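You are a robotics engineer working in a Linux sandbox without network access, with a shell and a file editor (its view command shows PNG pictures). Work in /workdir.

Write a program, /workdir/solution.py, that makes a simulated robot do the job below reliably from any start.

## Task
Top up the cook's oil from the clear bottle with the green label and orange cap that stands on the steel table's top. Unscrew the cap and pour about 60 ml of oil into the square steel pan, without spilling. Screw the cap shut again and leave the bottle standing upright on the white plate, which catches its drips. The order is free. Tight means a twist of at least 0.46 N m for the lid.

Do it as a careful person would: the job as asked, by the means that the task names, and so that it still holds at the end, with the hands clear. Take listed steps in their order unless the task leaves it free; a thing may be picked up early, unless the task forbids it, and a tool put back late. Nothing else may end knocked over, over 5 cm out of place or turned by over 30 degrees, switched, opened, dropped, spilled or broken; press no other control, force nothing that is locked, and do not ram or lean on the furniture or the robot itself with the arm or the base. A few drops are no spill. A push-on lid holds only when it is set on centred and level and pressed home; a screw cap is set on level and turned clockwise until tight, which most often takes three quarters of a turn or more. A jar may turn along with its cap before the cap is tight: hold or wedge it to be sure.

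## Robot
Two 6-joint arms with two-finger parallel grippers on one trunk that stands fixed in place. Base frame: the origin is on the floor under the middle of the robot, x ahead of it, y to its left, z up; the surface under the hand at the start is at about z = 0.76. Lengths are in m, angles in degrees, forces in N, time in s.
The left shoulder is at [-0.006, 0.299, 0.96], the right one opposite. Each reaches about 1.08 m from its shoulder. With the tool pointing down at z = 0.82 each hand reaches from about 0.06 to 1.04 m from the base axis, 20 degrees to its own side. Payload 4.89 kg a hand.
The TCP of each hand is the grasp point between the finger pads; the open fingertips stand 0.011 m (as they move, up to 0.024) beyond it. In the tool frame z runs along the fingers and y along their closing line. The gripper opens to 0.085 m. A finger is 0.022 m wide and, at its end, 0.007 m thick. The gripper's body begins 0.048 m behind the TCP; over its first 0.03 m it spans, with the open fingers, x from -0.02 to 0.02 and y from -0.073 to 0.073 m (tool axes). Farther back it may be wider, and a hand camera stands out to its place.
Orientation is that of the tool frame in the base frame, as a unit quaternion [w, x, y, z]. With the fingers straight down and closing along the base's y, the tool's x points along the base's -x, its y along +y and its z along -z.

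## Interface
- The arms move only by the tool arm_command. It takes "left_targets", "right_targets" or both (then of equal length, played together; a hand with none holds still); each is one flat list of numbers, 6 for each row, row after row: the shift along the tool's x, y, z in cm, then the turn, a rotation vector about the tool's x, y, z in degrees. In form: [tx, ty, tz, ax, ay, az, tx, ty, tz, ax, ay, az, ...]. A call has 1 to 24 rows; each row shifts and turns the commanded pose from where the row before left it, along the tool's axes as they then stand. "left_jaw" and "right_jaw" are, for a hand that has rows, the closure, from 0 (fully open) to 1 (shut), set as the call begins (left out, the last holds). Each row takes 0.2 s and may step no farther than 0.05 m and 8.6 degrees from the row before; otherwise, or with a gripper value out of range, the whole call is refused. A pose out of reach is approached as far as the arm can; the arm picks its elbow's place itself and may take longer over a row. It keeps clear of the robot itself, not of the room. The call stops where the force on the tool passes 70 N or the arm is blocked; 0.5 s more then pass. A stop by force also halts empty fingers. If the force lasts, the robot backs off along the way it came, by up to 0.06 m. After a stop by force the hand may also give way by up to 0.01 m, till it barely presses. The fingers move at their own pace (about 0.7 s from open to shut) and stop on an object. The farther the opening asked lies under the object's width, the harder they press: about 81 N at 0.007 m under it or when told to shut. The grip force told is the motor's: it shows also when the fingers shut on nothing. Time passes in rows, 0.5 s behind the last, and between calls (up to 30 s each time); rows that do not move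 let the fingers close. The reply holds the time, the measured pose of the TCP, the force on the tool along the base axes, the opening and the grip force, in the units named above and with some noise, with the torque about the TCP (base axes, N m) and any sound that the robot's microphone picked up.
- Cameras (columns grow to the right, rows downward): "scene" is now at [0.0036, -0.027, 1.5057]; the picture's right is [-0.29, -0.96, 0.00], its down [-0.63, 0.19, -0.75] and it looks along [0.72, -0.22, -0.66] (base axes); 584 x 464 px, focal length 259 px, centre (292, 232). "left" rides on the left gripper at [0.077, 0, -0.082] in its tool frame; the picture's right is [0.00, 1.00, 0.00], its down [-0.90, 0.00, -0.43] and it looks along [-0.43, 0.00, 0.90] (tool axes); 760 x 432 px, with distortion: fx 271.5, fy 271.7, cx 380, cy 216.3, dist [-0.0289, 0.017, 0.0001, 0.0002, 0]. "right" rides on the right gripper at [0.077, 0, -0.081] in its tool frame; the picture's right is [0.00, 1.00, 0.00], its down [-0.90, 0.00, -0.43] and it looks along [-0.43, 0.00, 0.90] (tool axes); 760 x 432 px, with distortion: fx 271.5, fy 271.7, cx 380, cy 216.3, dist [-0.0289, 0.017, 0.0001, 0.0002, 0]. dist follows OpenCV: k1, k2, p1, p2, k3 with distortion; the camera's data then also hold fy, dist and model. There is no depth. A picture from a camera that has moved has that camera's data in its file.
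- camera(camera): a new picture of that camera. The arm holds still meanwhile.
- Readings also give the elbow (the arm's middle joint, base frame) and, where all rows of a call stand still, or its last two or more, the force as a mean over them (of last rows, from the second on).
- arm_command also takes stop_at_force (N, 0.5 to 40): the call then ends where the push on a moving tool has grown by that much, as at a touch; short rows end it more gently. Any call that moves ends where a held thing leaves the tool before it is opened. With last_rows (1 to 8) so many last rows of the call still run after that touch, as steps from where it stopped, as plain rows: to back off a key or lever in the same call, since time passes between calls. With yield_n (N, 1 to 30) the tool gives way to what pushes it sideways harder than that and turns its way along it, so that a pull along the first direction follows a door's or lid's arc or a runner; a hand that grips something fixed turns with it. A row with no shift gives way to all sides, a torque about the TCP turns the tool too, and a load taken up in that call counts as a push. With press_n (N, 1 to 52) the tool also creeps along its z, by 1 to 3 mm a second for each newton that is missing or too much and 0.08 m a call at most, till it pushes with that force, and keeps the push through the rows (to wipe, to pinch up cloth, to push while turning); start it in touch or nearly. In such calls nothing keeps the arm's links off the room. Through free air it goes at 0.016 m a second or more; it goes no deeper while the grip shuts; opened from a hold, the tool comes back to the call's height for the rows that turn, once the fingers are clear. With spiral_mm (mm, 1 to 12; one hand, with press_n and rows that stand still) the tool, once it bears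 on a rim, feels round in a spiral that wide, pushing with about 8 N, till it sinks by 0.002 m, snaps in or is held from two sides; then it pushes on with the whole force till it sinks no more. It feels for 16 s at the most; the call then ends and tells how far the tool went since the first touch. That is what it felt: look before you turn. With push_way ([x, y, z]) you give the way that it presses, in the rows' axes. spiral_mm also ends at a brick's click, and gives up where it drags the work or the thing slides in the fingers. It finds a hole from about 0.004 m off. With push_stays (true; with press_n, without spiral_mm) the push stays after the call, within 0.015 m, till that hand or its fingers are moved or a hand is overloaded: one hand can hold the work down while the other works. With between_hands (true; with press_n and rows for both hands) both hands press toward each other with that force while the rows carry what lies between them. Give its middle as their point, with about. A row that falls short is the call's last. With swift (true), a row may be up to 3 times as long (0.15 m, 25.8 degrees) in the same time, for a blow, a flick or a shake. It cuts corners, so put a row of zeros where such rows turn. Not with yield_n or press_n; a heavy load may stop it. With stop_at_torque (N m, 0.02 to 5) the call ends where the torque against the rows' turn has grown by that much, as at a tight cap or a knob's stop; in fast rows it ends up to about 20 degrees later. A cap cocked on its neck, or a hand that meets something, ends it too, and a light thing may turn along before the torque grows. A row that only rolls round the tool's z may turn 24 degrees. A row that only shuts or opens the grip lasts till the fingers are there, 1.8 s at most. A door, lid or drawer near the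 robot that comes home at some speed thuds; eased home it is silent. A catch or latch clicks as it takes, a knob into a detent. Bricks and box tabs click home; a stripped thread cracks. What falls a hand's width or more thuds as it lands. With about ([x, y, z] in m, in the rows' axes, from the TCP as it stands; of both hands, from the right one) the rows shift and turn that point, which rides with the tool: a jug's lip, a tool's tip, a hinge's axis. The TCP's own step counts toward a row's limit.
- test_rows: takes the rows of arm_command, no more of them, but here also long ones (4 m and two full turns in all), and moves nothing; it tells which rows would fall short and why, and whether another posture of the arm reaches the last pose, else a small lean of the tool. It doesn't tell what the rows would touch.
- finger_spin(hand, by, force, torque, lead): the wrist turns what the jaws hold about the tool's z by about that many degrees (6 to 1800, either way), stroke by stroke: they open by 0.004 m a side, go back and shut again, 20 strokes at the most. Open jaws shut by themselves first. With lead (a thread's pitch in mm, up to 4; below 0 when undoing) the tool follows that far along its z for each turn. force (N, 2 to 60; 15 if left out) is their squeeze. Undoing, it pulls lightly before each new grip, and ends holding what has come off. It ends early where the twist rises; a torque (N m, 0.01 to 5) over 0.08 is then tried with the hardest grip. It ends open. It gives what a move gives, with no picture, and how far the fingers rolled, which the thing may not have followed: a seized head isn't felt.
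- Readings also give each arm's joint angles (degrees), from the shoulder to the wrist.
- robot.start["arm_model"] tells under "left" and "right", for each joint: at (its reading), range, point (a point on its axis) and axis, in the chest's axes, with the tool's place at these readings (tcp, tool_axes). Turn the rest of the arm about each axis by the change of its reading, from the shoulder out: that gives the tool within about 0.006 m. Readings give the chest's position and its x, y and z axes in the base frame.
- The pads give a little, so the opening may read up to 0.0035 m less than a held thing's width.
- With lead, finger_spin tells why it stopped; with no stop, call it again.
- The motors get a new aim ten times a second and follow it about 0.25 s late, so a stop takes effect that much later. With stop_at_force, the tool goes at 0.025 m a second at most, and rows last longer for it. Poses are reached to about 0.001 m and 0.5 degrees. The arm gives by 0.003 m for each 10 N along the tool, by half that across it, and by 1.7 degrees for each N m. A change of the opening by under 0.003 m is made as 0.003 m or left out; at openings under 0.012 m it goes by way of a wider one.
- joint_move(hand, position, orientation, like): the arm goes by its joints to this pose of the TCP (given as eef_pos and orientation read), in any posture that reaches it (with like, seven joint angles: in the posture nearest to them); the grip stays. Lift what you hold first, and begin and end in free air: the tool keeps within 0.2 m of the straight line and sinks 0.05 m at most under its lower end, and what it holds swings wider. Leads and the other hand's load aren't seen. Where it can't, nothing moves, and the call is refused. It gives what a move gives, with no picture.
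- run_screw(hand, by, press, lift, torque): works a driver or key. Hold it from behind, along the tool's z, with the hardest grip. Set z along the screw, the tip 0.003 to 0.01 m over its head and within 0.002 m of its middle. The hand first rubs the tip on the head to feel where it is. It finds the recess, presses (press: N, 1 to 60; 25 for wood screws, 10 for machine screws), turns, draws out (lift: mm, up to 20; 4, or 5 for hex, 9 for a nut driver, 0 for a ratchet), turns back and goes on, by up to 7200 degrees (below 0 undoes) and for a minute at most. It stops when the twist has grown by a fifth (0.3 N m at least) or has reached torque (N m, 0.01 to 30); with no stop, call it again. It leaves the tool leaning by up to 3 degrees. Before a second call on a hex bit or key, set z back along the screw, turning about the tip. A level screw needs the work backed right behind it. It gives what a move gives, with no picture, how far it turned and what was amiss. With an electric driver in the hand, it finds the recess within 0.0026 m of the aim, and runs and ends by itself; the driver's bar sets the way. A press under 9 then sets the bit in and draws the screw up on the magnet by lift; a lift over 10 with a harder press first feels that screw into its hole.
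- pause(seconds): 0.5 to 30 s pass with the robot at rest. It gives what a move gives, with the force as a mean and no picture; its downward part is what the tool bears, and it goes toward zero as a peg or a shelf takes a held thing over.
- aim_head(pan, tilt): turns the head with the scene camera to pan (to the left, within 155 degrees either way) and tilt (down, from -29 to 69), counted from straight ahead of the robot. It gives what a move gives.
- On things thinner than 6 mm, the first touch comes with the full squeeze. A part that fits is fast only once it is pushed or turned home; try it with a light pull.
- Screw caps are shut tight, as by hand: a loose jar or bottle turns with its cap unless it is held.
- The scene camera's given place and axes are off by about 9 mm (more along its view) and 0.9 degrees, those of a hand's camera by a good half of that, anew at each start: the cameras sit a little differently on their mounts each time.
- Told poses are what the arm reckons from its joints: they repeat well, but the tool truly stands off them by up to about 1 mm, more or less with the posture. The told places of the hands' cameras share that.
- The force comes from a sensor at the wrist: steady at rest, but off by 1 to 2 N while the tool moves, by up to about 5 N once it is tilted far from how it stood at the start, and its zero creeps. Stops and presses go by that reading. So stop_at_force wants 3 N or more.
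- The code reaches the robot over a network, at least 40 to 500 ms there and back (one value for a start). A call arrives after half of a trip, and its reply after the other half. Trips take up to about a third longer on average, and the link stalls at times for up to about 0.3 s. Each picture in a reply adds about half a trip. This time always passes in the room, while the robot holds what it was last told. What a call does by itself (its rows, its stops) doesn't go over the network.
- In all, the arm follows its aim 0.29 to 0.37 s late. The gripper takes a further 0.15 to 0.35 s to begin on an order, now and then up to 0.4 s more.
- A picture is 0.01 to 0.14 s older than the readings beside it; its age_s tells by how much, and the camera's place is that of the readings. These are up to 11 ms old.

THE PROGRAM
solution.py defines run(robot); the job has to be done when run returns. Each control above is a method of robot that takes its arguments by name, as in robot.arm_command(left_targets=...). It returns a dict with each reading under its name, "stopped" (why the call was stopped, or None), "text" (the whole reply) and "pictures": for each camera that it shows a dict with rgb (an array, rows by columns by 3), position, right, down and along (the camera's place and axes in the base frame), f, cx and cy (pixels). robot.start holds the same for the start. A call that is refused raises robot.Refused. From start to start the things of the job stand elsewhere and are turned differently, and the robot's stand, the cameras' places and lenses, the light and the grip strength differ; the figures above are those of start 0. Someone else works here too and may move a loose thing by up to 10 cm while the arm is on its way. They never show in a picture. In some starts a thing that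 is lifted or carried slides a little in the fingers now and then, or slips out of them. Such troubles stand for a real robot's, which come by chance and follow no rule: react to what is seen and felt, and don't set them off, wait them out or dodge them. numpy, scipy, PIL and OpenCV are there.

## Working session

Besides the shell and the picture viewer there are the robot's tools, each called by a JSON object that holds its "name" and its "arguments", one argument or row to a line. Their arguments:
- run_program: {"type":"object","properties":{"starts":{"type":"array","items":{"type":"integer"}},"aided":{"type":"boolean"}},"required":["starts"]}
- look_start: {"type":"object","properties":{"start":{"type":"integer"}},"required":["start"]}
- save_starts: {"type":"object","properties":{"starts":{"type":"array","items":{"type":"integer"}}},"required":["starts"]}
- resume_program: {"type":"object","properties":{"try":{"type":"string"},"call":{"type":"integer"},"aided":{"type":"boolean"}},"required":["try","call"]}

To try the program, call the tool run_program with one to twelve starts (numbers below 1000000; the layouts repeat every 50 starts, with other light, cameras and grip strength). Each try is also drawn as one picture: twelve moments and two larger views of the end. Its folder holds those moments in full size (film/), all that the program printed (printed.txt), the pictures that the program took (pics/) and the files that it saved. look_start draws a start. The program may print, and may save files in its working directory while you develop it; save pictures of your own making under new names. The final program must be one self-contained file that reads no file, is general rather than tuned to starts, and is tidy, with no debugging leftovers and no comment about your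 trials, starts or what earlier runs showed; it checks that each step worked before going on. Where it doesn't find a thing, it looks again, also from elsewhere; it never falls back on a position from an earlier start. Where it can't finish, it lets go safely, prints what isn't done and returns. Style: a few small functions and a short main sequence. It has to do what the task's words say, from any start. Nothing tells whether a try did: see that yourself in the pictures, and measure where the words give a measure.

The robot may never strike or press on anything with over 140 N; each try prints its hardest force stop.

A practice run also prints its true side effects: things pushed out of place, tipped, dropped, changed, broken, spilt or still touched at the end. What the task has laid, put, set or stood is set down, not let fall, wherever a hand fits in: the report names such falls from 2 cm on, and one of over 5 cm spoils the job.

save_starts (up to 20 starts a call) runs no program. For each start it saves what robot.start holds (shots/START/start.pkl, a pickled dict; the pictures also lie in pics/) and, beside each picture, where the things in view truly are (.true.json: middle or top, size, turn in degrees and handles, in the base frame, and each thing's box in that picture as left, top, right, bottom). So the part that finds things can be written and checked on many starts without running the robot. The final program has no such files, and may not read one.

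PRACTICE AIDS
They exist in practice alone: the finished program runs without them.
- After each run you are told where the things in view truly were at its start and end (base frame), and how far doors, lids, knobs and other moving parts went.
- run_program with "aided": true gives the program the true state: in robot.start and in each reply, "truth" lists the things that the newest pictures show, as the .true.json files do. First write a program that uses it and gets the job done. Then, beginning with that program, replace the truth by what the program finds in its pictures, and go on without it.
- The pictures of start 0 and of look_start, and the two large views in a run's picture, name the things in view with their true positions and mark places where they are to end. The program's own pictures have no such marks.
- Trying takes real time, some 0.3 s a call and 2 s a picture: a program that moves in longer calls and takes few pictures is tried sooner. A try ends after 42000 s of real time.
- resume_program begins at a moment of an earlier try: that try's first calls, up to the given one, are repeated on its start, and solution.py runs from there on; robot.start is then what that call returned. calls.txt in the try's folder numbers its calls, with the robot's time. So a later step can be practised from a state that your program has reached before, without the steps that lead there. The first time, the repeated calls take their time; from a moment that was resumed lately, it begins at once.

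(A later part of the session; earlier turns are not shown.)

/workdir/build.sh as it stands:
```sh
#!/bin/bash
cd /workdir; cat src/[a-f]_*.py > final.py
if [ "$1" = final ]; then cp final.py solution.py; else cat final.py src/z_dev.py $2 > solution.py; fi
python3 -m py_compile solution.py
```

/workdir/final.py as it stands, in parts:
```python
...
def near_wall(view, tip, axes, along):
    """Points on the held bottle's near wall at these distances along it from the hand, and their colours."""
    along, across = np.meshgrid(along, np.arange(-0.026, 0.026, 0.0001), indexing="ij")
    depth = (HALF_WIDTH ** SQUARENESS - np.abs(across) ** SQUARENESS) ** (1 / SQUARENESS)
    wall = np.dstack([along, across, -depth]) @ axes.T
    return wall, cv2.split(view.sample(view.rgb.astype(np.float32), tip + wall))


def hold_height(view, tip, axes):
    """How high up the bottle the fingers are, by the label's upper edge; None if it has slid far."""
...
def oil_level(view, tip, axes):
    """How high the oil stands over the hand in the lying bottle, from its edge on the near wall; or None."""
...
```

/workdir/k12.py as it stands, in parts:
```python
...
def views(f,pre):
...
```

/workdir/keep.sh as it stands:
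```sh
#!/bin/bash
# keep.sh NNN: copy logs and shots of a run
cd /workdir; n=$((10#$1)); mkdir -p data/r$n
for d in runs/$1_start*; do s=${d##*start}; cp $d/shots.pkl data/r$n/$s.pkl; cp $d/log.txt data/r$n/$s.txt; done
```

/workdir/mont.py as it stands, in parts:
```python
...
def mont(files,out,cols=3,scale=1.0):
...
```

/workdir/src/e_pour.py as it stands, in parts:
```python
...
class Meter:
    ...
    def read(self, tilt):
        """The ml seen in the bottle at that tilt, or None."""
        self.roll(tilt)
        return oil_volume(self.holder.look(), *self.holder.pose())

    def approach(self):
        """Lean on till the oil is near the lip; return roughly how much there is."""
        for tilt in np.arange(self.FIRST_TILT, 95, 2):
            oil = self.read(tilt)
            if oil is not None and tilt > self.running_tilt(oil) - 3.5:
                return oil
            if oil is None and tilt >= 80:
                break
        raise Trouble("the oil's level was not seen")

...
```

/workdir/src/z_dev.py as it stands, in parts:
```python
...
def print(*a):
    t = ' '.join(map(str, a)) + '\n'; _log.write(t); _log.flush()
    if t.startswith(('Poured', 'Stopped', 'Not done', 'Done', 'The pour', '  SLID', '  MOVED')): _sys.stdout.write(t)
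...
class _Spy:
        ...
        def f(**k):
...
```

{"name": "run_program", "arguments": {
  "starts": [100,101,102,103,104,106,107,109,110,111,112,114],
  "aided": true
}}

```text
start 100: the program ran to its end; ended at 375 s after 230 calls; force stops 0; side effects: none; picture: runs/024_start100/film.png
truly, at the start (base frame, m): vegetable oil bottle middle [0.864, -0.202, 0.896], turned -8.0 degrees; square steel pan middle [0.79, 0.076, 0.81], turned -124.0 degrees; used plate middle [0.681, -0.441, 0.77], turned -95.0 degrees; egg middle [0.454, 0.162, 0.856], turned 1.0 degrees; egg middle [0.483, 0.221, 0.84], turned -20.0 degrees; egg middle [0.474, 0.143, 0.82], turned -7.0 degrees; egg middle [0.449, 0.188, 0.817], turned 36.0 degrees; egg middle [0.512, 0.194, 0.82], turned 135.0 degrees; egg middle [0.449, 0.24, 0.823], turned -55.0 degrees; steel basin middle [0.553, 0.211, 0.822], turned -90.0 degrees; egg middle [0.502, 0.131, 0.785], turned -166.0 degrees; egg middle [0.515, 0.259, 0.82], turned -18.0 degrees; egg middle [0.472, 0.283, 0.826], turned 90.0 degrees; egg middle [0.481, 0.178, 0.785], turned 104.0 degrees; egg middle [0.549, 0.131, 0.785], turned 173.0 degrees; egg middle [0.529, 0.173, 0.785], turned 149.0 degrees
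truly, at the end (base frame, m): vegetable oil bottle middle [0.685, -0.447, 0.903], turned 11.0 degrees; square steel pan middle [0.79, 0.076, 0.81], turned -124.0 degrees; used plate middle [0.681, -0.441, 0.77], turned -94.0 degrees; lid middle [0.685, -0.447, 1.034], turned 39.0 degrees; egg middle [0.454, 0.162, 0.856], turned 1.0 degrees; egg middle [0.483, 0.221, 0.84], turned -20.0 degrees; egg middle [0.472, 0.283, 0.826], turned 90.0 degrees; egg middle [0.56, 0.32, 0.838], turned -32.0 degrees; egg middle [0.508, 0.309, 0.827], turned 163.0 degrees; egg middle [0.449, 0.24, 0.823], turned -55.0 degrees; egg middle [0.515, 0.259, 0.82], turned -18.0 degrees
Poured about 58 ml.
Done.

start 101: the program ran to its end; ended at 369 s after 230 calls; force stops 0; side effects: none; picture: runs/024_start101/film.png
truly, at the start (base frame, m): vegetable oil bottle middle [1.011, -0.016, 0.896], turned 178.0 degrees; square steel pan middle [0.84, 0.126, 0.81], turned -124.0 degrees; used plate middle [0.764, -0.177, 0.77], turned -10.0 degrees; egg middle [0.504, 0.212, 0.856], turned 1.0 degrees; egg middle [0.524, 0.193, 0.82], turned -7.0 degrees; egg middle [0.533, 0.271, 0.84], turned -20.0 degrees; egg middle [0.499, 0.238, 0.817], turned 36.0 degrees; egg middle [0.562, 0.244, 0.82], turned 135.0 degrees; egg middle [0.499, 0.29, 0.823], turned -55.0 degrees; egg middle [0.522, 0.333, 0.826], turned 90.0 degrees; egg middle [0.552, 0.181, 0.785], turned -166.0 degrees; egg middle [0.565, 0.309, 0.82], turned -18.0 degrees; egg middle [0.531, 0.228, 0.785], turned 104.0 degrees; steel basin middle [0.603, 0.261, 0.822], turned -90.0 degrees
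truly, at the end (base frame, m): vegetable oil bottle middle [0.758, -0.176, 0.903], turned -157.0 degrees; square steel pan middle [0.84, 0.126, 0.81], turned -124.0 degrees; used plate middle [0.764, -0.177, 0.77], turned -9.0 degrees; lid middle [0.758, -0.176, 1.034], turned -117.0 degrees; egg middle [0.504, 0.212, 0.856], turned 1.0 degrees; egg middle [0.533, 0.271, 0.84], turned -20.0 degrees; egg middle [0.499, 0.29, 0.823], turned -55.0 degrees; egg middle [0.522, 0.333, 0.826], turned 90.0 degrees
  SLID right vegetable oil bottle [0.022  0.0001 0.0038] [ 0.0005 -0.0001  0.003 ]
Poured about 58 ml.
Done.

start 102: the program ran to its end; ended at 317 s after 233 calls; force stops 0; side effects: none; picture: runs/024_start102/film.png
truly, at the start (base frame, m): vegetable oil bottle middle [0.972, -0.115, 0.896], turned -33.0 degrees; square steel pan middle [0.84, 0.126, 0.81], turned -124.0 degrees; used plate middle [0.716, -0.302, 0.77], turned -121.0 degrees; egg middle [0.504, 0.212, 0.856], turned 1.0 degrees; egg middle [0.524, 0.193, 0.82], turned -7.0 degrees; egg middle [0.533, 0.271, 0.84], turned -20.0 degrees; egg middle [0.499, 0.238, 0.817], turned 36.0 degrees; egg middle [0.562, 0.244, 0.82], turned 135.0 degrees; egg middle [0.499, 0.29, 0.823], turned -55.0 degrees; egg middle [0.552, 0.181, 0.785], turned -166.0 degrees; egg middle [0.531, 0.228, 0.785], turned 104.0 degrees; steel basin middle [0.603, 0.261, 0.822], turned -90.0 degrees; egg middle [0.599, 0.181, 0.785], turned 173.0 degrees
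truly, at the end (base frame, m): vegetable oil bottle middle [0.717, -0.3, 0.903], turned -64.0 degrees; square steel pan middle [0.84, 0.126, 0.81], turned -124.0 degrees; used plate middle [0.716, -0.302, 0.77], turned -121.0 degrees; lid middle [0.717, -0.3, 1.034], turned 25.0 degrees; egg middle [0.504, 0.212, 0.856], turned 1.0 degrees; egg middle [0.533, 0.271, 0.84], turned -20.0 degrees; egg middle [0.499, 0.29, 0.823], turned -55.0 degrees; egg middle [0.522, 0.333, 0.826], turned 90.0 degrees; egg middle [0.499, 0.238, 0.817], turned 36.0 degrees
Poured about 62 ml.
Done.

start 103: the program ran to its end; ended at 408 s after 234 calls; force stops 0; side effects: none; picture: runs/024_start103/film.png
truly, at the start (base frame, m): vegetable oil bottle middle [0.92, 0.09, 0.896], turned -29.0 degrees; square steel pan middle [0.69, 0.176, 0.81], turned -124.0 degrees; used plate middle [0.589, -0.17, 0.77], turned -97.0 degrees; egg middle [0.506, 0.406, 0.823], turned 155.0 degrees; egg middle [0.46, 0.42, 0.838], turned -32.0 degrees; steel basin middle [0.454, 0.311, 0.822], turned -90.0 degrees; egg middle [0.461, 0.379, 0.822], turned 93.0 degrees; egg middle [0.354, 0.262, 0.856], turned 1.0 degrees; egg middle [0.383, 0.321, 0.84], turned -20.0 degrees; egg middle [0.412, 0.294, 0.82], turned 135.0 degrees; egg middle [0.558, 0.301, 0.789], turned -160.0 degrees; egg middle [0.415, 0.359, 0.82], turned -18.0 degrees; egg middle [0.528, 0.26, 0.785], turned 119.0 degrees; egg middle [0.508, 0.301, 0.785], turned 64.0 degrees; egg middle [0.538, 0.34, 0.785], turned 134.0 degrees; egg middle [0.529, 0.383, 0.791], turned -51.0 degrees
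truly, at the end (base frame, m): vegetable oil bottle middle [0.591, -0.166, 0.903], turned -56.0 degrees; square steel pan middle [0.69, 0.176, 0.81], turned -124.0 degrees; used plate middle [0.589, -0.17, 0.77], turned -97.0 degrees; lid middle [0.591, -0.166, 1.034], turned -7.0 degrees; egg middle [0.354, 0.262, 0.856], turned 1.0 degrees; egg middle [0.383, 0.321, 0.84], turned -20.0 degrees; egg middle [0.46, 0.42, 0.838], turned -32.0 degrees; egg middle [0.412, 0.294, 0.82], turned 135.0 degrees; egg middle [0.415, 0.359, 0.82], turned -18.0 degrees; egg middle [0.461, 0.379, 0.822], turned 93.0 degrees; steel basin middle [0.454, 0.311, 0.822], turned -90.0 degrees; egg middle [0.372, 0.383, 0.826], turned 90.0 degrees; egg middle [0.409, 0.409, 0.827], turned 163.0 degrees
Poured about 61 ml.
Done.

start 104: the program ran to its end; ended at 364 s after 220 calls; force stops 0; side effects: none; picture: runs/024_start104/film.png
truly, at the start (base frame, m): vegetable oil bottle middle [0.909, 0.106, 0.896], turned 9.0 degrees; square steel pan middle [0.69, 0.176, 0.81], turned -124.0 degrees; used plate middle [0.586, -0.161, 0.77], turned -84.0 degrees; egg middle [0.354, 0.262, 0.856], turned 1.0 degrees; steel basin middle [0.453, 0.311, 0.822], turned -90.0 degrees; egg middle [0.383, 0.321, 0.84], turned -20.0 degrees; egg middle [0.506, 0.406, 0.823], turned 155.0 degrees; egg middle [0.46, 0.42, 0.838], turned -32.0 degrees; egg middle [0.46, 0.379, 0.822], turned 93.0 degrees; egg middle [0.412, 0.294, 0.82], turned 135.0 degrees; egg middle [0.558, 0.301, 0.789], turned -160.0 degrees; egg middle [0.415, 0.359, 0.82], turned -18.0 degrees; egg middle [0.528, 0.26, 0.785], turned 119.0 degrees; egg middle [0.508, 0.301, 0.785], turned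 64.0 degrees; egg middle [0.538, 0.34, 0.785], turned 134.0 degrees; egg middle [0.477, 0.269, 0.786], turned -135.0 degrees
truly, at the end (base frame, m): vegetable oil bottle middle [0.59, -0.154, 0.903], turned -56.0 degrees; square steel pan middle [0.69, 0.176, 0.81], turned -124.0 degrees; used plate middle [0.586, -0.161, 0.77], turned -84.0 degrees; lid middle [0.59, -0.154, 1.034], turned -21.0 degrees; egg middle [0.354, 0.262, 0.856], turned 1.0 degrees; egg middle [0.383, 0.321, 0.84], turned -20.0 degrees; egg middle [0.46, 0.42, 0.838], turned -32.0 degrees; egg middle [0.412, 0.294, 0.82], turned 135.0 degrees; egg middle [0.415, 0.359, 0.82], turned -18.0 degrees; egg middle [0.46, 0.379, 0.822], turned 93.0 degrees; steel basin middle [0.453, 0.311, 0.822], turned -90.0 degrees; egg middle [0.372, 0.383, 0.826], turned 90.0 degrees; egg middle [0.408, 0.409, 0.827], turned 163.0 degrees
Poured about 61 ml.
Done.

start 106: the program ran to its end; ended at 341 s after 234 calls; force stops 0; side effects: none; picture: runs/024_start106/film.png
truly, at the start (base frame, m): vegetable oil bottle middle [0.98, -0.066, 0.896], turned -115.0 degrees; square steel pan middle [0.84, 0.126, 0.81], turned -124.0 degrees; used plate middle [0.717, -0.235, 0.77], turned 23.0 degrees; egg middle [0.504, 0.212, 0.856], turned 1.0 degrees; egg middle [0.524, 0.193, 0.82], turned -7.0 degrees; egg middle [0.533, 0.271, 0.84], turned -20.0 degrees; egg middle [0.499, 0.238, 0.817], turned 36.0 degrees; egg middle [0.562, 0.244, 0.82], turned 135.0 degrees; egg middle [0.499, 0.29, 0.823], turned -55.0 degrees; egg middle [0.522, 0.333, 0.826], turned 90.0 degrees; egg middle [0.552, 0.181, 0.785], turned -166.0 degrees; egg middle [0.565, 0.309, 0.82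], turned -18.0 degrees; egg middle [0.531, 0.228, 0.785], turned 104.0 degrees; steel basin middle [0.604, 0.261, 0.822], turned -90.0 degrees; egg middle [0.51, 0.269, 0.785], turned -13.0 degrees; egg middle [0.599, 0.181, 0.785], turned 173.0 degrees
truly, at the end (base frame, m): vegetable oil bottle middle [0.719, -0.23, 0.903], turned -158.0 degrees; square steel pan middle [0.84, 0.126, 0.81], turned -124.0 degrees; used plate middle [0.717, -0.235, 0.77], turned 23.0 degrees; lid middle [0.719, -0.23, 1.034], turned -43.0 degrees; egg middle [0.504, 0.212, 0.856], turned 1.0 degrees; egg middle [0.533, 0.271, 0.84], turned -20.0 degrees; egg middle [0.499, 0.29, 0.823], turned -55.0 degrees; egg middle [0.522, 0.333, 0.826], turned 90.0 degrees
  SLID right vegetable oil bottle [ 0.0224 -0.0003  0.0035] [ 0.0177 -0.0003  0.0027]
Poured about 58 ml.
Done.

start 107: the program ran to its end; ended at 311 s after 233 calls; force stops 0; side effects: none; picture: runs/024_start107/film.png
truly, at the start (base frame, m): vegetable oil bottle middle [0.961, -0.144, 0.896], turned -138.0 degrees; square steel pan middle [0.84, 0.076, 0.81], turned -124.0 degrees; used plate middle [0.742, -0.278, 0.77], turned -112.0 degrees; egg middle [0.504, 0.162, 0.856], turned 1.0 degrees; egg middle [0.533, 0.221, 0.84], turned -20.0 degrees; egg middle [0.524, 0.143, 0.82], turned -7.0 degrees; egg middle [0.499, 0.188, 0.817], turned 36.0 degrees; egg middle [0.499, 0.24, 0.823], turned -55.0 degrees; egg middle [0.562, 0.194, 0.82], turned 135.0 degrees; egg middle [0.522, 0.283, 0.826], turned 90.0 degrees; egg middle [0.565, 0.259, 0.82], turned -18.0 degrees; steel basin middle [0.603, 0.211, 0.822], turned -90.0 degrees; egg middle [0.552, 0.131, 0.785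], turned -166.0 degrees; egg middle [0.531, 0.178, 0.785], turned 104.0 degrees; egg middle [0.51, 0.219, 0.785], turned -13.0 degrees; egg middle [0.558, 0.309, 0.827], turned 163.0 degrees
truly, at the end (base frame, m): vegetable oil bottle middle [0.737, -0.274, 0.903], turned -155.0 degrees; square steel pan middle [0.84, 0.076, 0.81], turned -124.0 degrees; used plate middle [0.742, -0.278, 0.77], turned -112.0 degrees; lid middle [0.737, -0.274, 1.034], turned -73.0 degrees; egg middle [0.504, 0.162, 0.856], turned 1.0 degrees; egg middle [0.533, 0.221, 0.84], turned -20.0 degrees; egg middle [0.522, 0.283, 0.826], turned 90.0 degrees; egg middle [0.499, 0.24, 0.823], turned -55.0 degrees; egg middle [0.558, 0.309, 0.827], turned 163.0 degrees
Poured about 63 ml.
Done.

start 109: the program ran to its end; ended at 402 s after 233 calls; force stops 0; side effects: none; picture: runs/024_start109/film.png
truly, at the start (base frame, m): vegetable oil bottle middle [0.885, 0.082, 0.896], turned 66.0 degrees; square steel pan middle [0.69, 0.176, 0.81], turned -124.0 degrees; used plate middle [0.581, -0.198, 0.77], turned -15.0 degrees; egg middle [0.354, 0.262, 0.856], turned 1.0 degrees; egg middle [0.383, 0.321, 0.84], turned -20.0 degrees; egg middle [0.374, 0.243, 0.82], turned -7.0 degrees; egg middle [0.412, 0.294, 0.82], turned 135.0 degrees; egg middle [0.349, 0.288, 0.817], turned 36.0 degrees; steel basin middle [0.453, 0.311, 0.822], turned -90.0 degrees; egg middle [0.349, 0.34, 0.823], turned -55.0 degrees
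truly, at the end (base frame, m): vegetable oil bottle middle [0.58, -0.199, 0.903], turned 29.0 degrees; square steel pan middle [0.69, 0.176, 0.81], turned -124.0 degrees; used plate middle [0.581, -0.198, 0.77], turned -15.0 degrees; lid middle [0.58, -0.199, 1.034], turned 107.0 degrees; egg middle [0.354, 0.262, 0.856], turned 1.0 degrees; egg middle [0.383, 0.321, 0.84], turned -20.0 degrees; egg middle [0.46, 0.42, 0.838], turned -32.0 degrees; egg middle [0.412, 0.294, 0.82], turned 135.0 degrees; egg middle [0.415, 0.359, 0.82], turned -18.0 degrees; egg middle [0.46, 0.379, 0.822], turned 93.0 degrees; steel basin middle [0.453, 0.311, 0.822], turned -90.0 degrees; egg middle [0.372, 0.383, 0.826], turned 90.0 degrees; egg middle [0.408, 0.409, 0.827], turned 163.0 degrees
Poured about 63 ml.
Done.

start 110: the program ran to its end; ended at 391 s after 210 calls; force stops 0; side effects: none; picture: runs/024_start110/film.png
truly, at the start (base frame, m): vegetable oil bottle middle [1.014, -0.178, 0.896], turned -28.0 degrees; square steel pan middle [0.89, 0.076, 0.81], turned -124.0 degrees; used plate middle [0.778, -0.332, 0.77], turned 63.0 degrees; egg middle [0.554, 0.162, 0.856], turned 1.0 degrees
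truly, at the end (base frame, m): vegetable oil bottle middle [0.775, -0.335, 0.903], turned -72.0 degrees; square steel pan middle [0.89, 0.076, 0.81], turned -124.0 degrees; used plate middle [0.778, -0.332, 0.77], turned 64.0 degrees; lid middle [0.775, -0.335, 1.034], turned 26.0 degrees; egg middle [0.554, 0.162, 0.856], turned 1.0 degrees; egg middle [0.583, 0.221, 0.84], turned -20.0 degrees
Poured about 58 ml.
Done.

start 111: the program ran to its end; ended at 315 s after 234 calls; force stops 0; side effects: none; picture: runs/024_start111/film.png
truly, at the start (base frame, m): vegetable oil bottle middle [0.896, -0.135, 0.896], turned -109.0 degrees; square steel pan middle [0.79, 0.126, 0.81], turned -124.0 degrees; used plate middle [0.695, -0.322, 0.77], turned 174.0 degrees; egg middle [0.454, 0.212, 0.856], turned 1.0 degrees; egg middle [0.483, 0.271, 0.84], turned -20.0 degrees; egg middle [0.474, 0.193, 0.82], turned -7.0 degrees; egg middle [0.449, 0.238, 0.817], turned 36.0 degrees; egg middle [0.512, 0.244, 0.82], turned 135.0 degrees; egg middle [0.449, 0.29, 0.823], turned -55.0 degrees; steel basin middle [0.554, 0.261, 0.822], turned -90.0 degrees; egg middle [0.515, 0.309, 0.82], turned -18.0 degrees; egg middle [0.502, 0.181, 0.785], turned -166.0 degrees; egg middle [0.472, 0.333, 0.826], turned 90.0 degrees; lid middle [0.896, -0.135, 1.027], turned -109.0 degrees; egg middle [0.481, 0.228, 0.785], turned 104.0 degrees; egg middle [0.549, 0.181, 0.785], turned 173.0 degrees
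truly, at the end (base frame, m): vegetable oil bottle middle [0.69, -0.323, 0.903], turned -162.0 degrees; square steel pan middle [0.79, 0.126, 0.81], turned -124.0 degrees; used plate middle [0.695, -0.322, 0.77], turned 174.0 degrees; lid middle [0.69, -0.323, 1.034], turned -52.0 degrees; egg middle [0.454, 0.212, 0.856], turned 1.0 degrees; egg middle [0.483, 0.271, 0.84], turned -20.0 degrees; egg middle [0.472, 0.333, 0.826], turned 90.0 degrees; egg middle [0.449, 0.29, 0.823], turned -55.0 degrees; egg middle [0.509, 0.359, 0.827], turned 163.0 degrees; egg middle [0.56, 0.37, 0.838], turned -32.0 degrees; egg middle [0.515, 0.309, 0.82], turned -18.0 degrees; egg middle [0.449, 0.238, 0.817], turned 36.0 degrees; egg middle [0.512, 0.244, 0.82], turned 135.0 degrees
Poured about 62 ml.
Done.

start 112: the program ran to its end; ended at 376 s after 249 calls; force stops 0; side effects: none; picture: runs/024_start112/film.png
truly, at the start (base frame, m): vegetable oil bottle middle [0.861, 0.139, 0.896], turned 175.0 degrees; square steel pan middle [0.64, 0.226, 0.81], turned -124.0 degrees; used plate middle [0.519, -0.255, 0.77], turned -89.0 degrees; lid middle [0.861, 0.139, 1.027], turned 175.0 degrees; egg middle [0.508, 0.351, 0.789], turned -160.0 degrees; egg middle [0.478, 0.31, 0.785], turned 119.0 degrees; steel basin middle [0.403, 0.361, 0.822], turned -90.0 degrees; egg middle [0.441, 0.269, 0.785], turned 87.0 degrees; egg middle [0.456, 0.456, 0.823], turned 155.0 degrees; egg middle [0.458, 0.351, 0.785], turned 64.0 degrees; blue paper slip middle [0.586, 0.235, 0.76], its own corners [[0.579, 0.265, 0.76], [0.568, 0.209, 0.76], [0.593, 0.205, 0.76], [0.604, 0.261, 0.76]], 100% lying open; egg middle [0.488, 0.39, 0.785], turned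 134.0 degrees; egg middle [0.427, 0.319, 0.786], turned -135.0 degrees; egg middle [0.362, 0.344, 0.82], turned 135.0 degrees; egg middle [0.41, 0.429, 0.822], turned 93.0 degrees; egg middle [0.304, 0.312, 0.856], turned 1.0 degrees
truly, at the end (base frame, m): vegetable oil bottle middle [0.519, -0.254, 0.903], turned 115.0 degrees; square steel pan middle [0.64, 0.226, 0.81], turned -124.0 degrees; used plate middle [0.519, -0.255, 0.77], turned -89.0 degrees; lid middle [0.519, -0.254, 1.034], turned -159.0 degrees; egg middle [0.304, 0.312, 0.856], turned 1.0 degrees; egg middle [0.333, 0.371, 0.84], turned -20.0 degrees
Poured about 59 ml.
Done.

start 114: the program ran to its end; ended at 362 s after 234 calls; force stops 0; side effects: none; picture: runs/024_start114/film.png
truly, at the start (base frame, m): vegetable oil bottle middle [0.969, 0.053, 0.896], turned 150.0 degrees; square steel pan middle [0.74, 0.126, 0.81], turned -124.0 degrees; used plate middle [0.684, -0.171, 0.77], turned -90.0 degrees; egg middle [0.404, 0.212, 0.856], turned 1.0 degrees; egg middle [0.433, 0.271, 0.84], turned -20.0 degrees; egg middle [0.462, 0.244, 0.82], turned 135.0 degrees; egg middle [0.51, 0.37, 0.838], turned -32.0 degrees; steel basin middle [0.503, 0.261, 0.822], turned -90.0 degrees; egg middle [0.465, 0.309, 0.82], turned -18.0 degrees; egg middle [0.51, 0.329, 0.822], turned 93.0 degrees; egg middle [0.424, 0.193, 0.82], turned -7.0 degrees; egg middle [0.422, 0.333, 0.826], turned 90.0 degrees; egg middle [0.399, 0.29, 0.823], turned -55.0 degrees; egg middle [0.458, 0.359, 0.827], turned 163.0 degrees; egg middle [0.399, 0.238, 0.817], turned 36.0 degrees; egg middle [0.556, 0.356, 0.823], turned 155.0 degrees
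truly, at the end (base frame, m): vegetable oil bottle middle [0.689, -0.164, 0.903], turned 97.0 degrees; square steel pan middle [0.74, 0.126, 0.81], turned -124.0 degrees; used plate middle [0.684, -0.171, 0.77], turned -90.0 degrees; lid middle [0.689, -0.164, 1.034], turned 178.0 degrees; egg middle [0.404, 0.212, 0.856], turned 1.0 degrees; egg middle [0.433, 0.271, 0.84], turned -20.0 degrees; egg middle [0.51, 0.37, 0.838], turned -32.0 degrees; egg middle [0.422, 0.333, 0.826], turned 90.0 degrees; egg middle [0.458, 0.359, 0.827], turned 163.0 degrees; egg middle [0.399, 0.29, 0.823], turned -55.0 degrees; egg middle [0.465, 0.309, 0.82], turned -18.0 degrees; egg middle [0.462, 0.244, 0.82], turned 135.0 degrees; egg middle [0.51, 0.329, 0.822], turned 93.0 degrees
Poured about 63 ml.
  SLID right vegetable oil bottle [0.0224 0.0003 0.002 ] [ 0.0161 -0.0001  0.0015]
Done.
```

```bash
cd /workdir; ./keep.sh 024; grep "^= \(measure\|roll\|approach\|hold\|take_again\|set_down\|tighten\|find_ring\)" data/r24/101.txt; grep -c . data/r24/*.txt; grep -h "heard" data/r24/*.txt data/r21/*.txt | sed 's/.*heard/heard/' | sort | uniq -c; grep "None" data/r24/*.txt | grep -v "survey\|calibrate\|measure\|roll" | head -20
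```

```text
= set_down True 
= find_ring [ 0.6236 -0.0137] 
= hold None
= set_down False 
= set_down False 
= take_again None 
= hold 0.1084
= hold 0.1086
= hold 0.1086
= approach 832.2092 
= measure None full 840.5 poured 0.0
= roll None aim 84.62 dip 84.49
= measure None full 840.5 poured 21.9
= roll None aim 84.96 dip 84.95
= measure None full 840.5 poured 40.6
= roll None aim 85.13 dip 85.26
= measure None full 840.5 poured 57.6
= set_down True 
= find_ring [ 0.6245 -0.0119] 
= find_ring [ 0.6245 -0.0119] 
= tighten True 
= set_down True 
data/r24/100.txt:337
data/r24/101.txt:337
data/r24/102.txt:341
data/r24/103.txt:342
data/r24/104.txt:319
data/r24/106.txt:344
data/r24/107.txt:341
data/r24/109.txt:341
data/r24/110.txt:305
data/r24/111.txt:343
data/r24/112.txt:368
data/r24/114.txt:343
data/r24/101.txt:= hold None
data/r24/101.txt:= take_again None 
data/r24/102.txt:= read None aim 72.00 tilt 71.84 t 153.8
data/r24/102.txt:= read None aim 74.00 tilt 74.12 t 154.9
data/r24/102.txt:= read None aim 76.00 tilt 75.94 t 155.9
```

```bash
cd /workdir && grep "^= \(read\|measure\|roll\|approach\|hold\)" data/r24/102.txt | head -24; grep -h "^= approach" data/r2*/*.txt data/r19/*.txt | sort | tr '\n' ' '; cat > k17.py <<'E'
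from k12 import *
V=views('r24/102','read<')
for v,t,a,x in V[:6]: print(x[5],oil_level(v,t,a),hold_height(v,t,a))
mont([bgr(v.rgb) for v,*_ in V[0:8:2]],'v/m.png',2,1)
E
python k17.py
```

```text
= hold 0.1148
= hold 0.11499999999999999
= hold 0.1154
= read None aim 72.00 tilt 71.84 t 153.8
= read None aim 74.00 tilt 74.12 t 154.9
= read None aim 76.00 tilt 75.94 t 155.9
= read 884.7978 aim 78.00 tilt 77.87 t 157.0
= read 885.6558 aim 80.00 tilt 79.93 t 158.0
= approach 885.6558 
= read 881.8011 aim 81.92 tilt 81.80 t 159.1
= read 882.129 aim 81.45 tilt 81.58 t 160.3
= read 879.1182 aim 80.98 tilt 80.94 t 161.3
= read 878.108 aim 80.51 tilt 80.63 t 162.4
= read 872.7087 aim 80.03 tilt 80.19 t 163.4
= read 870.7568 aim 79.56 tilt 79.60 t 164.5
= read 879.3744 aim 79.09 tilt 79.26 t 165.5
= read 871.5762 aim 78.62 tilt 78.71 t 166.6
= measure None full 877.1 poured 0.0
= roll None aim 83.82 dip 83.85
= read 852.4897 aim 82.11 tilt 82.16 t 170.7
= read 865.1656 aim 81.64 tilt 81.63 t 171.8
= read 863.3328 aim 81.16 tilt 81.35 t 172.8
= read 857.7502 aim 80.69 tilt 80.82 t 173.8
= read 856.813 aim 80.22 tilt 80.19 t 174.9
= approach 1007.4302  = approach 1020.2266  = approach 1042.0943  = approach 1055.6846  = approach 1056.2054  = approach 1079.63  = approach 797.0122  = approach 799.1336  = approach 799.1661  = approach 820.4482  = approach 832.2092  = approach 845.6689  = approach 871.8566  = approach 873.2811  = approach 885.6558  = approach 889.1311  = approach 893.4566  = approach 893.9299  = approach 925.3657  = approach 948.8954  = approach 957.522  = approach 961.2928  = approach 981.5311  = approach 985.0255  = approach 999.8357  88 None 0.1154
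90 None 0.1154
92 None 0.1154
94 0.01005000000000086 0.1154
96 0.009600000000000847 0.1154
98 0.009200000000000836 0.1154
```

View /workdir/v/m.png

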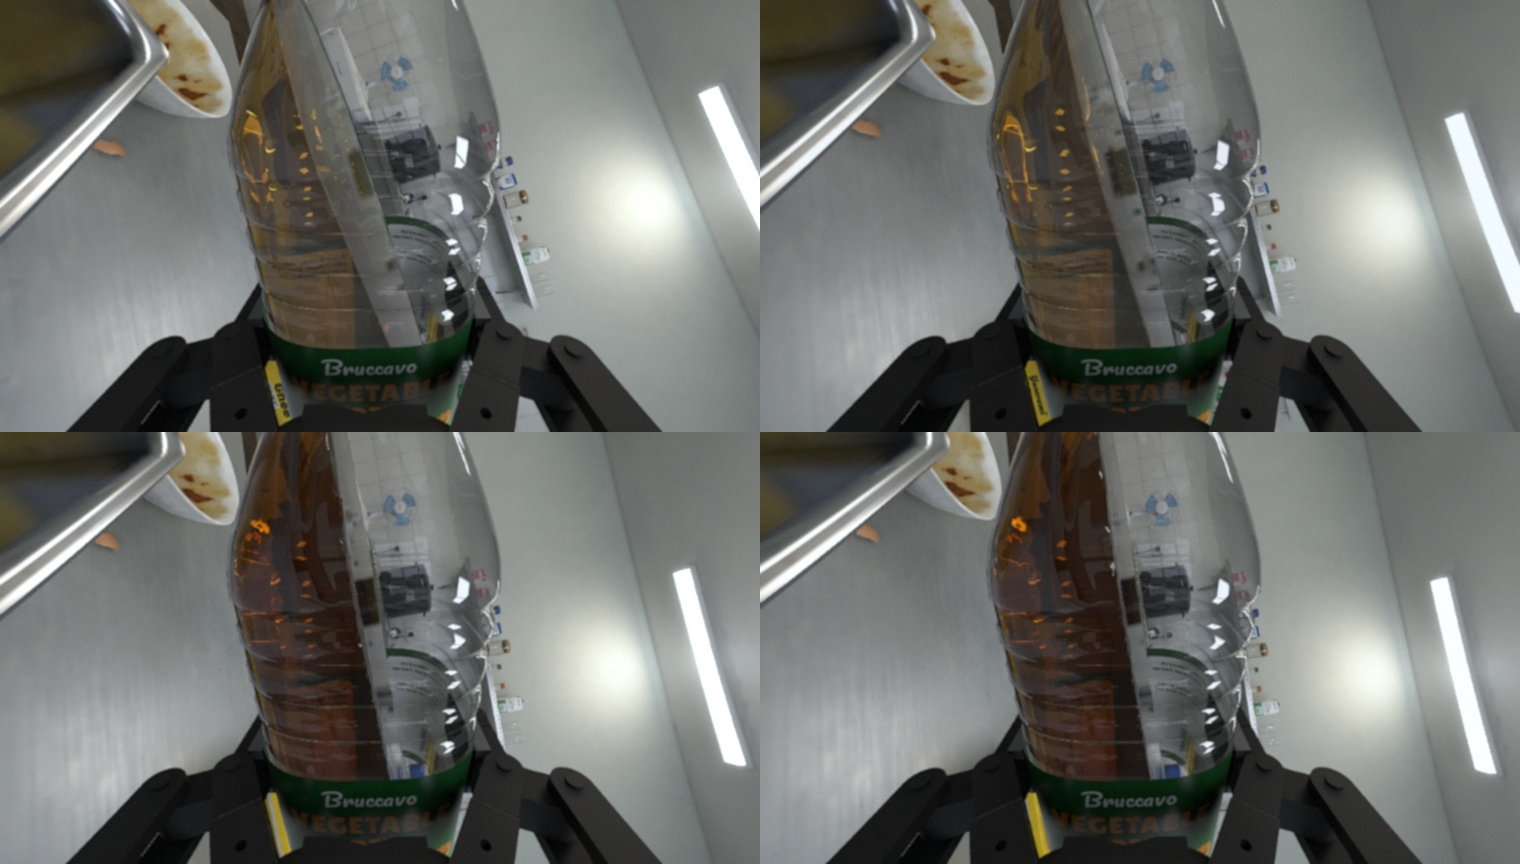

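```bash
cd /workdir && cat > k23.py <<'E'
from k12 import *
import glob,sys,pickle
from multiprocessing import Pool
def lev(view,tip,axes,mode):
    along = np.arange(0.026, 0.075, 0.001)
    wall, (red, green, blue) = near_wall(view, tip, axes, along)
    lo={0:0,1:-0.03,2:-1}[mode]
    amber = np.clip((red - green) / (red + green + 10), lo, 1) + np.clip((red - blue) / (red + blue + 10), lo, 1) / 2
    levels, edges = np.arange(-0.02, 0.03, 0.00005), []
    for slope in np.linspace(-0.03, 0.03, 9):
        above = wall[..., 2] + slope * (along - along.mean())[:, None]
        count, total = (np.convolve(np.histogram(above, levels, weights=weights)[0], np.ones(20), "same")
                        for weights in (None, amber))
        mean = np.where(count > 330, total / np.maximum(count, 1), np.nan)
        step = np.nan_to_num(mean[:-20] - mean[20:])
        edges.append((step.max(), levels[step.argmax() + 10]))
    c,level=max(edges); hold=hold_height(view,tip,axes) or 0.113
    radius, stations = 0.0425, np.linspace(-0.005, 0.245, 50) - hold
    depth = np.clip((level - stations * axes[2, 0]) / radius, -1, 1)
    return c,1e6 * np.ptp(stations) * radius ** 2 * np.mean(np.arccos(-depth) + depth * np.sqrt(1 - depth ** 2))
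def job(f):
    m=re.search(r'full ([\d.]+)',open(f'data/{f}.txt').read())
    if not m: return ''
    full=float(m[1]); V=views(f,'read<approach')
    return '\n'.join(f'{f:8} {full:5.0f} m{mode} '+' '.join('%.3f/%4.0f'%(c,v-full) for c,v in [lev(v,t,a,mode) for v,t,a,x in V]) for mode in (0,2))
F=[f[5:-4] for f in sorted(glob.glob("data/r19/*.pkl")+glob.glob("data/r2*/*.pkl"))]
print('\n'.join(r for r in Pool(2).map(job,F) if r))
E
python k23.py
```

```text
r19/50    1024 m0 0.245/ -12 0.261/  -6 0.271/  -3 0.266/  -1
r19/50    1024 m2 0.245/ -12 0.262/  -6 0.273/  -3 0.271/  -1
r19/58    1053 m0 0.297/ -12 0.284/  -3 0.268/  -1
r19/58    1053 m2 0.298/ -12 0.284/  -3 0.274/  -1
r19/73     983 m0 0.068/  17 0.169/ -10 0.166/  -3 0.223/   1
r19/73     983 m2 0.092/  19 0.191/  -8 0.191/  -3 0.246/   2
r19/75    1060 m0 0.225/ -12 0.246/  -5 0.226/  -3
r19/75    1060 m2 0.232/ -12 0.255/  -4 0.232/  -2
r19/78     798 m0 0.042/  16 0.056/  15 0.070/  27 0.068/  28 0.192/   3 0.187/   4
r19/78     798 m2 0.065/ 154 0.060/ 146 0.070/  27 0.071/  30 0.194/   4 0.191/   5
r20/68     891 m0 0.219/   9 0.222/  16 0.429/  -9 0.423/  -4 0.427/  -1
r20/68     891 m2 0.221/   9 0.223/  16 0.435/  -9 0.431/  -4 0.435/  -1
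r20/74     984 m0 0.090/  26 0.230/  -7 0.250/   0 0.206/   0
r20/74     984 m2 0.097/  26 0.237/  -7 0.260/   0 0.223/   0
r20/76    1041 m0 0.174/  -9 0.139/  -2 0.151/  -3 0.161/  -0
r20/76    1041 m2 0.180/  -9 0.156/  -1 0.166/  -2 0.176/   1
r20/79    1004 m0 0.092/  28 0.209/  -6 0.216/  -8 0.248/   3
r20/79    1004 m2 0.097/  28 0.211/  -6 0.219/  -8 0.256/   4
r21/108    959 m0 0.195/  18 0.179/  23 0.316/  -8 0.314/  -0
r21/108    959 m2 0.195/  18 0.199/  25 0.322/  -7 0.333/   1
r21/113    891 m0 0.102/   7 0.098/  12 0.261/ -14 0.290/  -7 0.268/  -2
r21/113    891 m2 0.102/   7 0.098/  12 0.261/ -14 0.290/  -7 0.268/  -2
r21/118    787 m0 0.180/   8 0.198/  11 0.198/  14 0.208/  25 0.274/  14 0.308/  11
r21/118    787 m2 0.180/   8 0.198/  11 0.198/  14 0.208/  26 0.275/  14 0.308/  11
r21/55     826 m0 0.198/  -1 0.206/   7 0.198/  13 0.288/ -11 0.311/ -15 0.312/  -9
r21/55     826 m2 0.198/  -1 0.207/   8 0.199/  13 0.291/ -11 0.316/ -15 0.319/  -9
r24/100   1003 m0 0.247/ -11 0.234/  -7 0.229/  -2 0.240/  -1
r24/100   1003 m2 0.249/ -11 0.238/  -6 0.238/  -0 0.256/  -1
r24/101    840 m0 0.098/   5 0.108/  11 0.114/  18 0.253/  -4 0.275/  -2 0.276/ -10
r24/101    840 m2 0.098/   5 0.108/  11 0.115/  18 0.253/  -4 0.276/  -2 0.277/ -10
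r24/102    877 m0 0.042/  19 0.044/  26 0.044/  34 0.126/  10 0.155/   9
r24/102    877 m2 0.042/  19 0.046/  26 0.046/  37 0.130/  10 0.158/   9
r24/103    874 m0 0.074/   2 0.058/   8 0.060/  16 0.166/ -13 0.193/  -6
r24/103    874 m2 0.074/   2 0.058/   8 0.060/  16 0.166/ -13 0.193/  -6
r24/104    794 m0 0.066/   8 0.062/  18 0.051/  25 0.069/  33 0.173/   2 0.195/   1
r24/104    794 m2 0.066/   8 0.062/  18 0.051/  25 0.069/  33 0.172/   2 0.195/   1
r24/106    839 m0 0.075/   3 0.071/  15 0.101/  20 0.181/  -5 0.190/  -4 0.259/   6
r24/106    839 m2 0.074/   3 0.071/  15 0.101/  20 0.181/  -5 0.190/  -4 0.259/   6
r24/107    915 m0 0.098/  19 0.117/  23 0.119/  39 0.251/  -0 0.267/  12
r24/107    915 m2 0.098/  19 0.117/  23 0.121/  39 0.254/  -0 0.270/  12
r24/109    958 m0 0.090/  17 0.099/  21 0.106/  28 0.261/  -5 0.228/  -2
r24/109    958 m2 0.090/  17 0.099/  21 0.106/  29 0.261/  -5 0.235/  -0
r24/110   1077 m0 0.251/  -1 0.249/  -1 0.226/   9
r24/110   1077 m2 0.253/  -1 0.250/  -1 0.227/   9
r24/111    856 m0 0.093/  11 0.098/  18 0.091/  24 0.220/   9 0.263/   6 0.293/  18
r24/111    856 m2 0.094/  11 0.099/  18 0.093/  28 0.230/  10 0.270/   7 0.305/  18
r24/112    900 m0 0.064/   9 0.058/  19 0.060/  22 0.209/  -9 0.229/  -8
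r24/112    900 m2 0.063/   9 0.058/  19 0.060/  23 0.212/  -7 0.237/  -8
r24/114    950 m0 0.072/  24 0.177/ -10 0.173/ -11 0.196/  -5 0.154/  -2
r24/114    950 m2 0.073/  24 0.178/ -10 0.182/ -11 0.214/  -3 0.178/  -0
```

```bash
cd /workdir && sed -i 's/if oil is None and tilt >= 80:/if oil is None and tilt > 81:/' src/e_pour.py && python - <<'E'
import re,glob,numpy as np
n=0
for f in sorted(glob.glob('runs/0*/log.txt')):
    t=open(f).read()
    P=[];
    for l in t.split('\n'):
        if 'jaw<grip_cap' in l or 'jaw<take_by_cap' in l: break
        m=re.search(r'tle\[(.*?)\]',l)
        if m: P.append(eval(m[1]))
    if P:
        n+=1; P=np.array(P)
        if np.ptp(P,axis=0).max()>0.004: print(f,P[0],P[-1])
    for k in ('pan','ate'):
        Q=np.array([eval(m) for m in re.findall(k+r'\[(.*?)\]',t)])
        if len(Q) and np.ptp(Q,axis=0).max()>0.004: print(f,k,Q[0],Q[-1])
print(n)
E
```

```text
runs/023_start74/log.txt [ 0.613 -0.127  0.897] [ 0.612 -0.129  0.896]
49
```

```bash
cd /workdir && cat > x_moved.py <<'E'

_count = {}
def _once(name, n=1):
    _count[name] = _count.get(name, 0) + 1
    return _count[name] == n
_grip_cap, _watch = grip_cap, watch
def grip_cap(arm, scene, pitch):
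    who = _sys._getframe(1).f_code.co_name
    if _once(who):
        scene.bottle = scene.bottle + ([-0.07, 0.07] if who == 'take_by_cap' else [0.02, -0.02]); print('= PERTURB bottle', who)
    r = _grip_cap(arm, scene, pitch); print('= grip_cap', r, scene.bottle)
    return r
def watch(arm, scorer, place, least=0.3):
    first = _once(scorer.__name__)
    r = _watch(arm, scorer, place + first * np.array([0.06, -0.08]), least)
    if first:
        r = r + ([0.03, 0.0] if scorer is pan_score else [-0.07, 0.0]); print('= PERTURB', scorer.__name__)
    return r
E
./build.sh dev x_moved.py
```

```text
(no output)
```

{"name": "run_program", "arguments": {
  "starts": [115,105],
  "aided": true
}}

```text
start 115: the program ran to its end; ended at 404 s after 308 calls; force stops 0; side effects: none; picture: runs/025_start115/film.png
truly, at the start (base frame, m): vegetable oil bottle middle [0.868, -0.062, 0.896], turned 21.0 degrees; square steel pan middle [0.79, 0.176, 0.81], turned -124.0 degrees; used plate middle [0.68, -0.116, 0.77], turned 33.0 degrees; egg middle [0.454, 0.262, 0.856], turned 1.0 degrees; egg middle [0.483, 0.321, 0.84], turned -20.0 degrees; egg middle [0.474, 0.243, 0.82], turned -7.0 degrees; egg middle [0.512, 0.294, 0.82], turned 135.0 degrees; egg middle [0.449, 0.288, 0.817], turned 36.0 degrees; steel basin middle [0.553, 0.311, 0.822], turned -90.0 degrees; egg middle [0.449, 0.34, 0.823], turned -55.0 degrees; egg middle [0.549, 0.231, 0.785], turned 173.0 degrees; egg middle [0.502, 0.231, 0.785], turned -166.0 degrees; egg middle [0.515, 0.359, 0.82], turned -18.0 degrees; egg middle [0.591, 0.219, 0.785], turned 87.0 degrees; egg middle [0.529, 0.273, 0.785], turned 149.0 degrees; egg middle [0.577, 0.269, 0.786],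 turned -135.0 degrees
truly, at the end (base frame, m): vegetable oil bottle middle [0.682, -0.117, 0.903], turned 40.0 degrees; square steel pan middle [0.79, 0.176, 0.81], turned -124.0 degrees; used plate middle [0.68, -0.116, 0.77], turned 33.0 degrees; lid middle [0.682, -0.117, 1.034], turned 102.0 degrees; egg middle [0.454, 0.262, 0.856], turned 1.0 degrees; egg middle [0.483, 0.321, 0.84], turned -20.0 degrees; egg middle [0.449, 0.34, 0.823], turned -55.0 degrees; egg middle [0.472, 0.383, 0.826], turned 90.0 degrees; egg middle [0.512, 0.294, 0.82], turned 135.0 degrees; egg middle [0.474, 0.243, 0.82], turned -7.0 degrees; egg middle [0.515, 0.359, 0.82], turned -18.0 degrees
  SLID right vegetable oil bottle [0.0248 0.0002 0.0048] [0.0196 0.     0.0047]
  SLID right vegetable oil bottle [0.0196 0.     0.0047] [0.0123 0.     0.0039]
Poured about 64 ml.
Done.

start 105: the program ran to its end; ended at 463 s after 281 calls; force stops 0; side effects: none; picture: runs/025_start105/film.png
truly, at the start (base frame, m): vegetable oil bottle middle [0.456, -0.199, 0.896], turned -32.0 degrees; square steel pan middle [0.71, -0.276, 0.81], turned 56.0 degrees; used plate middle [0.831, 0.243, 0.77], turned 19.0 degrees; lid middle [0.456, -0.199, 1.027], turned -32.0 degrees
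truly, at the end (base frame, m): vegetable oil bottle middle [0.833, 0.24, 0.903], turned -31.0 degrees; square steel pan middle [0.71, -0.276, 0.81], turned 56.0 degrees; used plate middle [0.831, 0.243, 0.77], turned 18.0 degrees; lid middle [0.833, 0.24, 1.034], turned 39.0 degrees
Poured about 60 ml.
  MOVED used plate [0.831, 0.243, 0.77] [0.829, 0.243, 0.776]
  MOVED used plate [0.829, 0.243, 0.776] [0.831, 0.243, 0.77]
Done.
```

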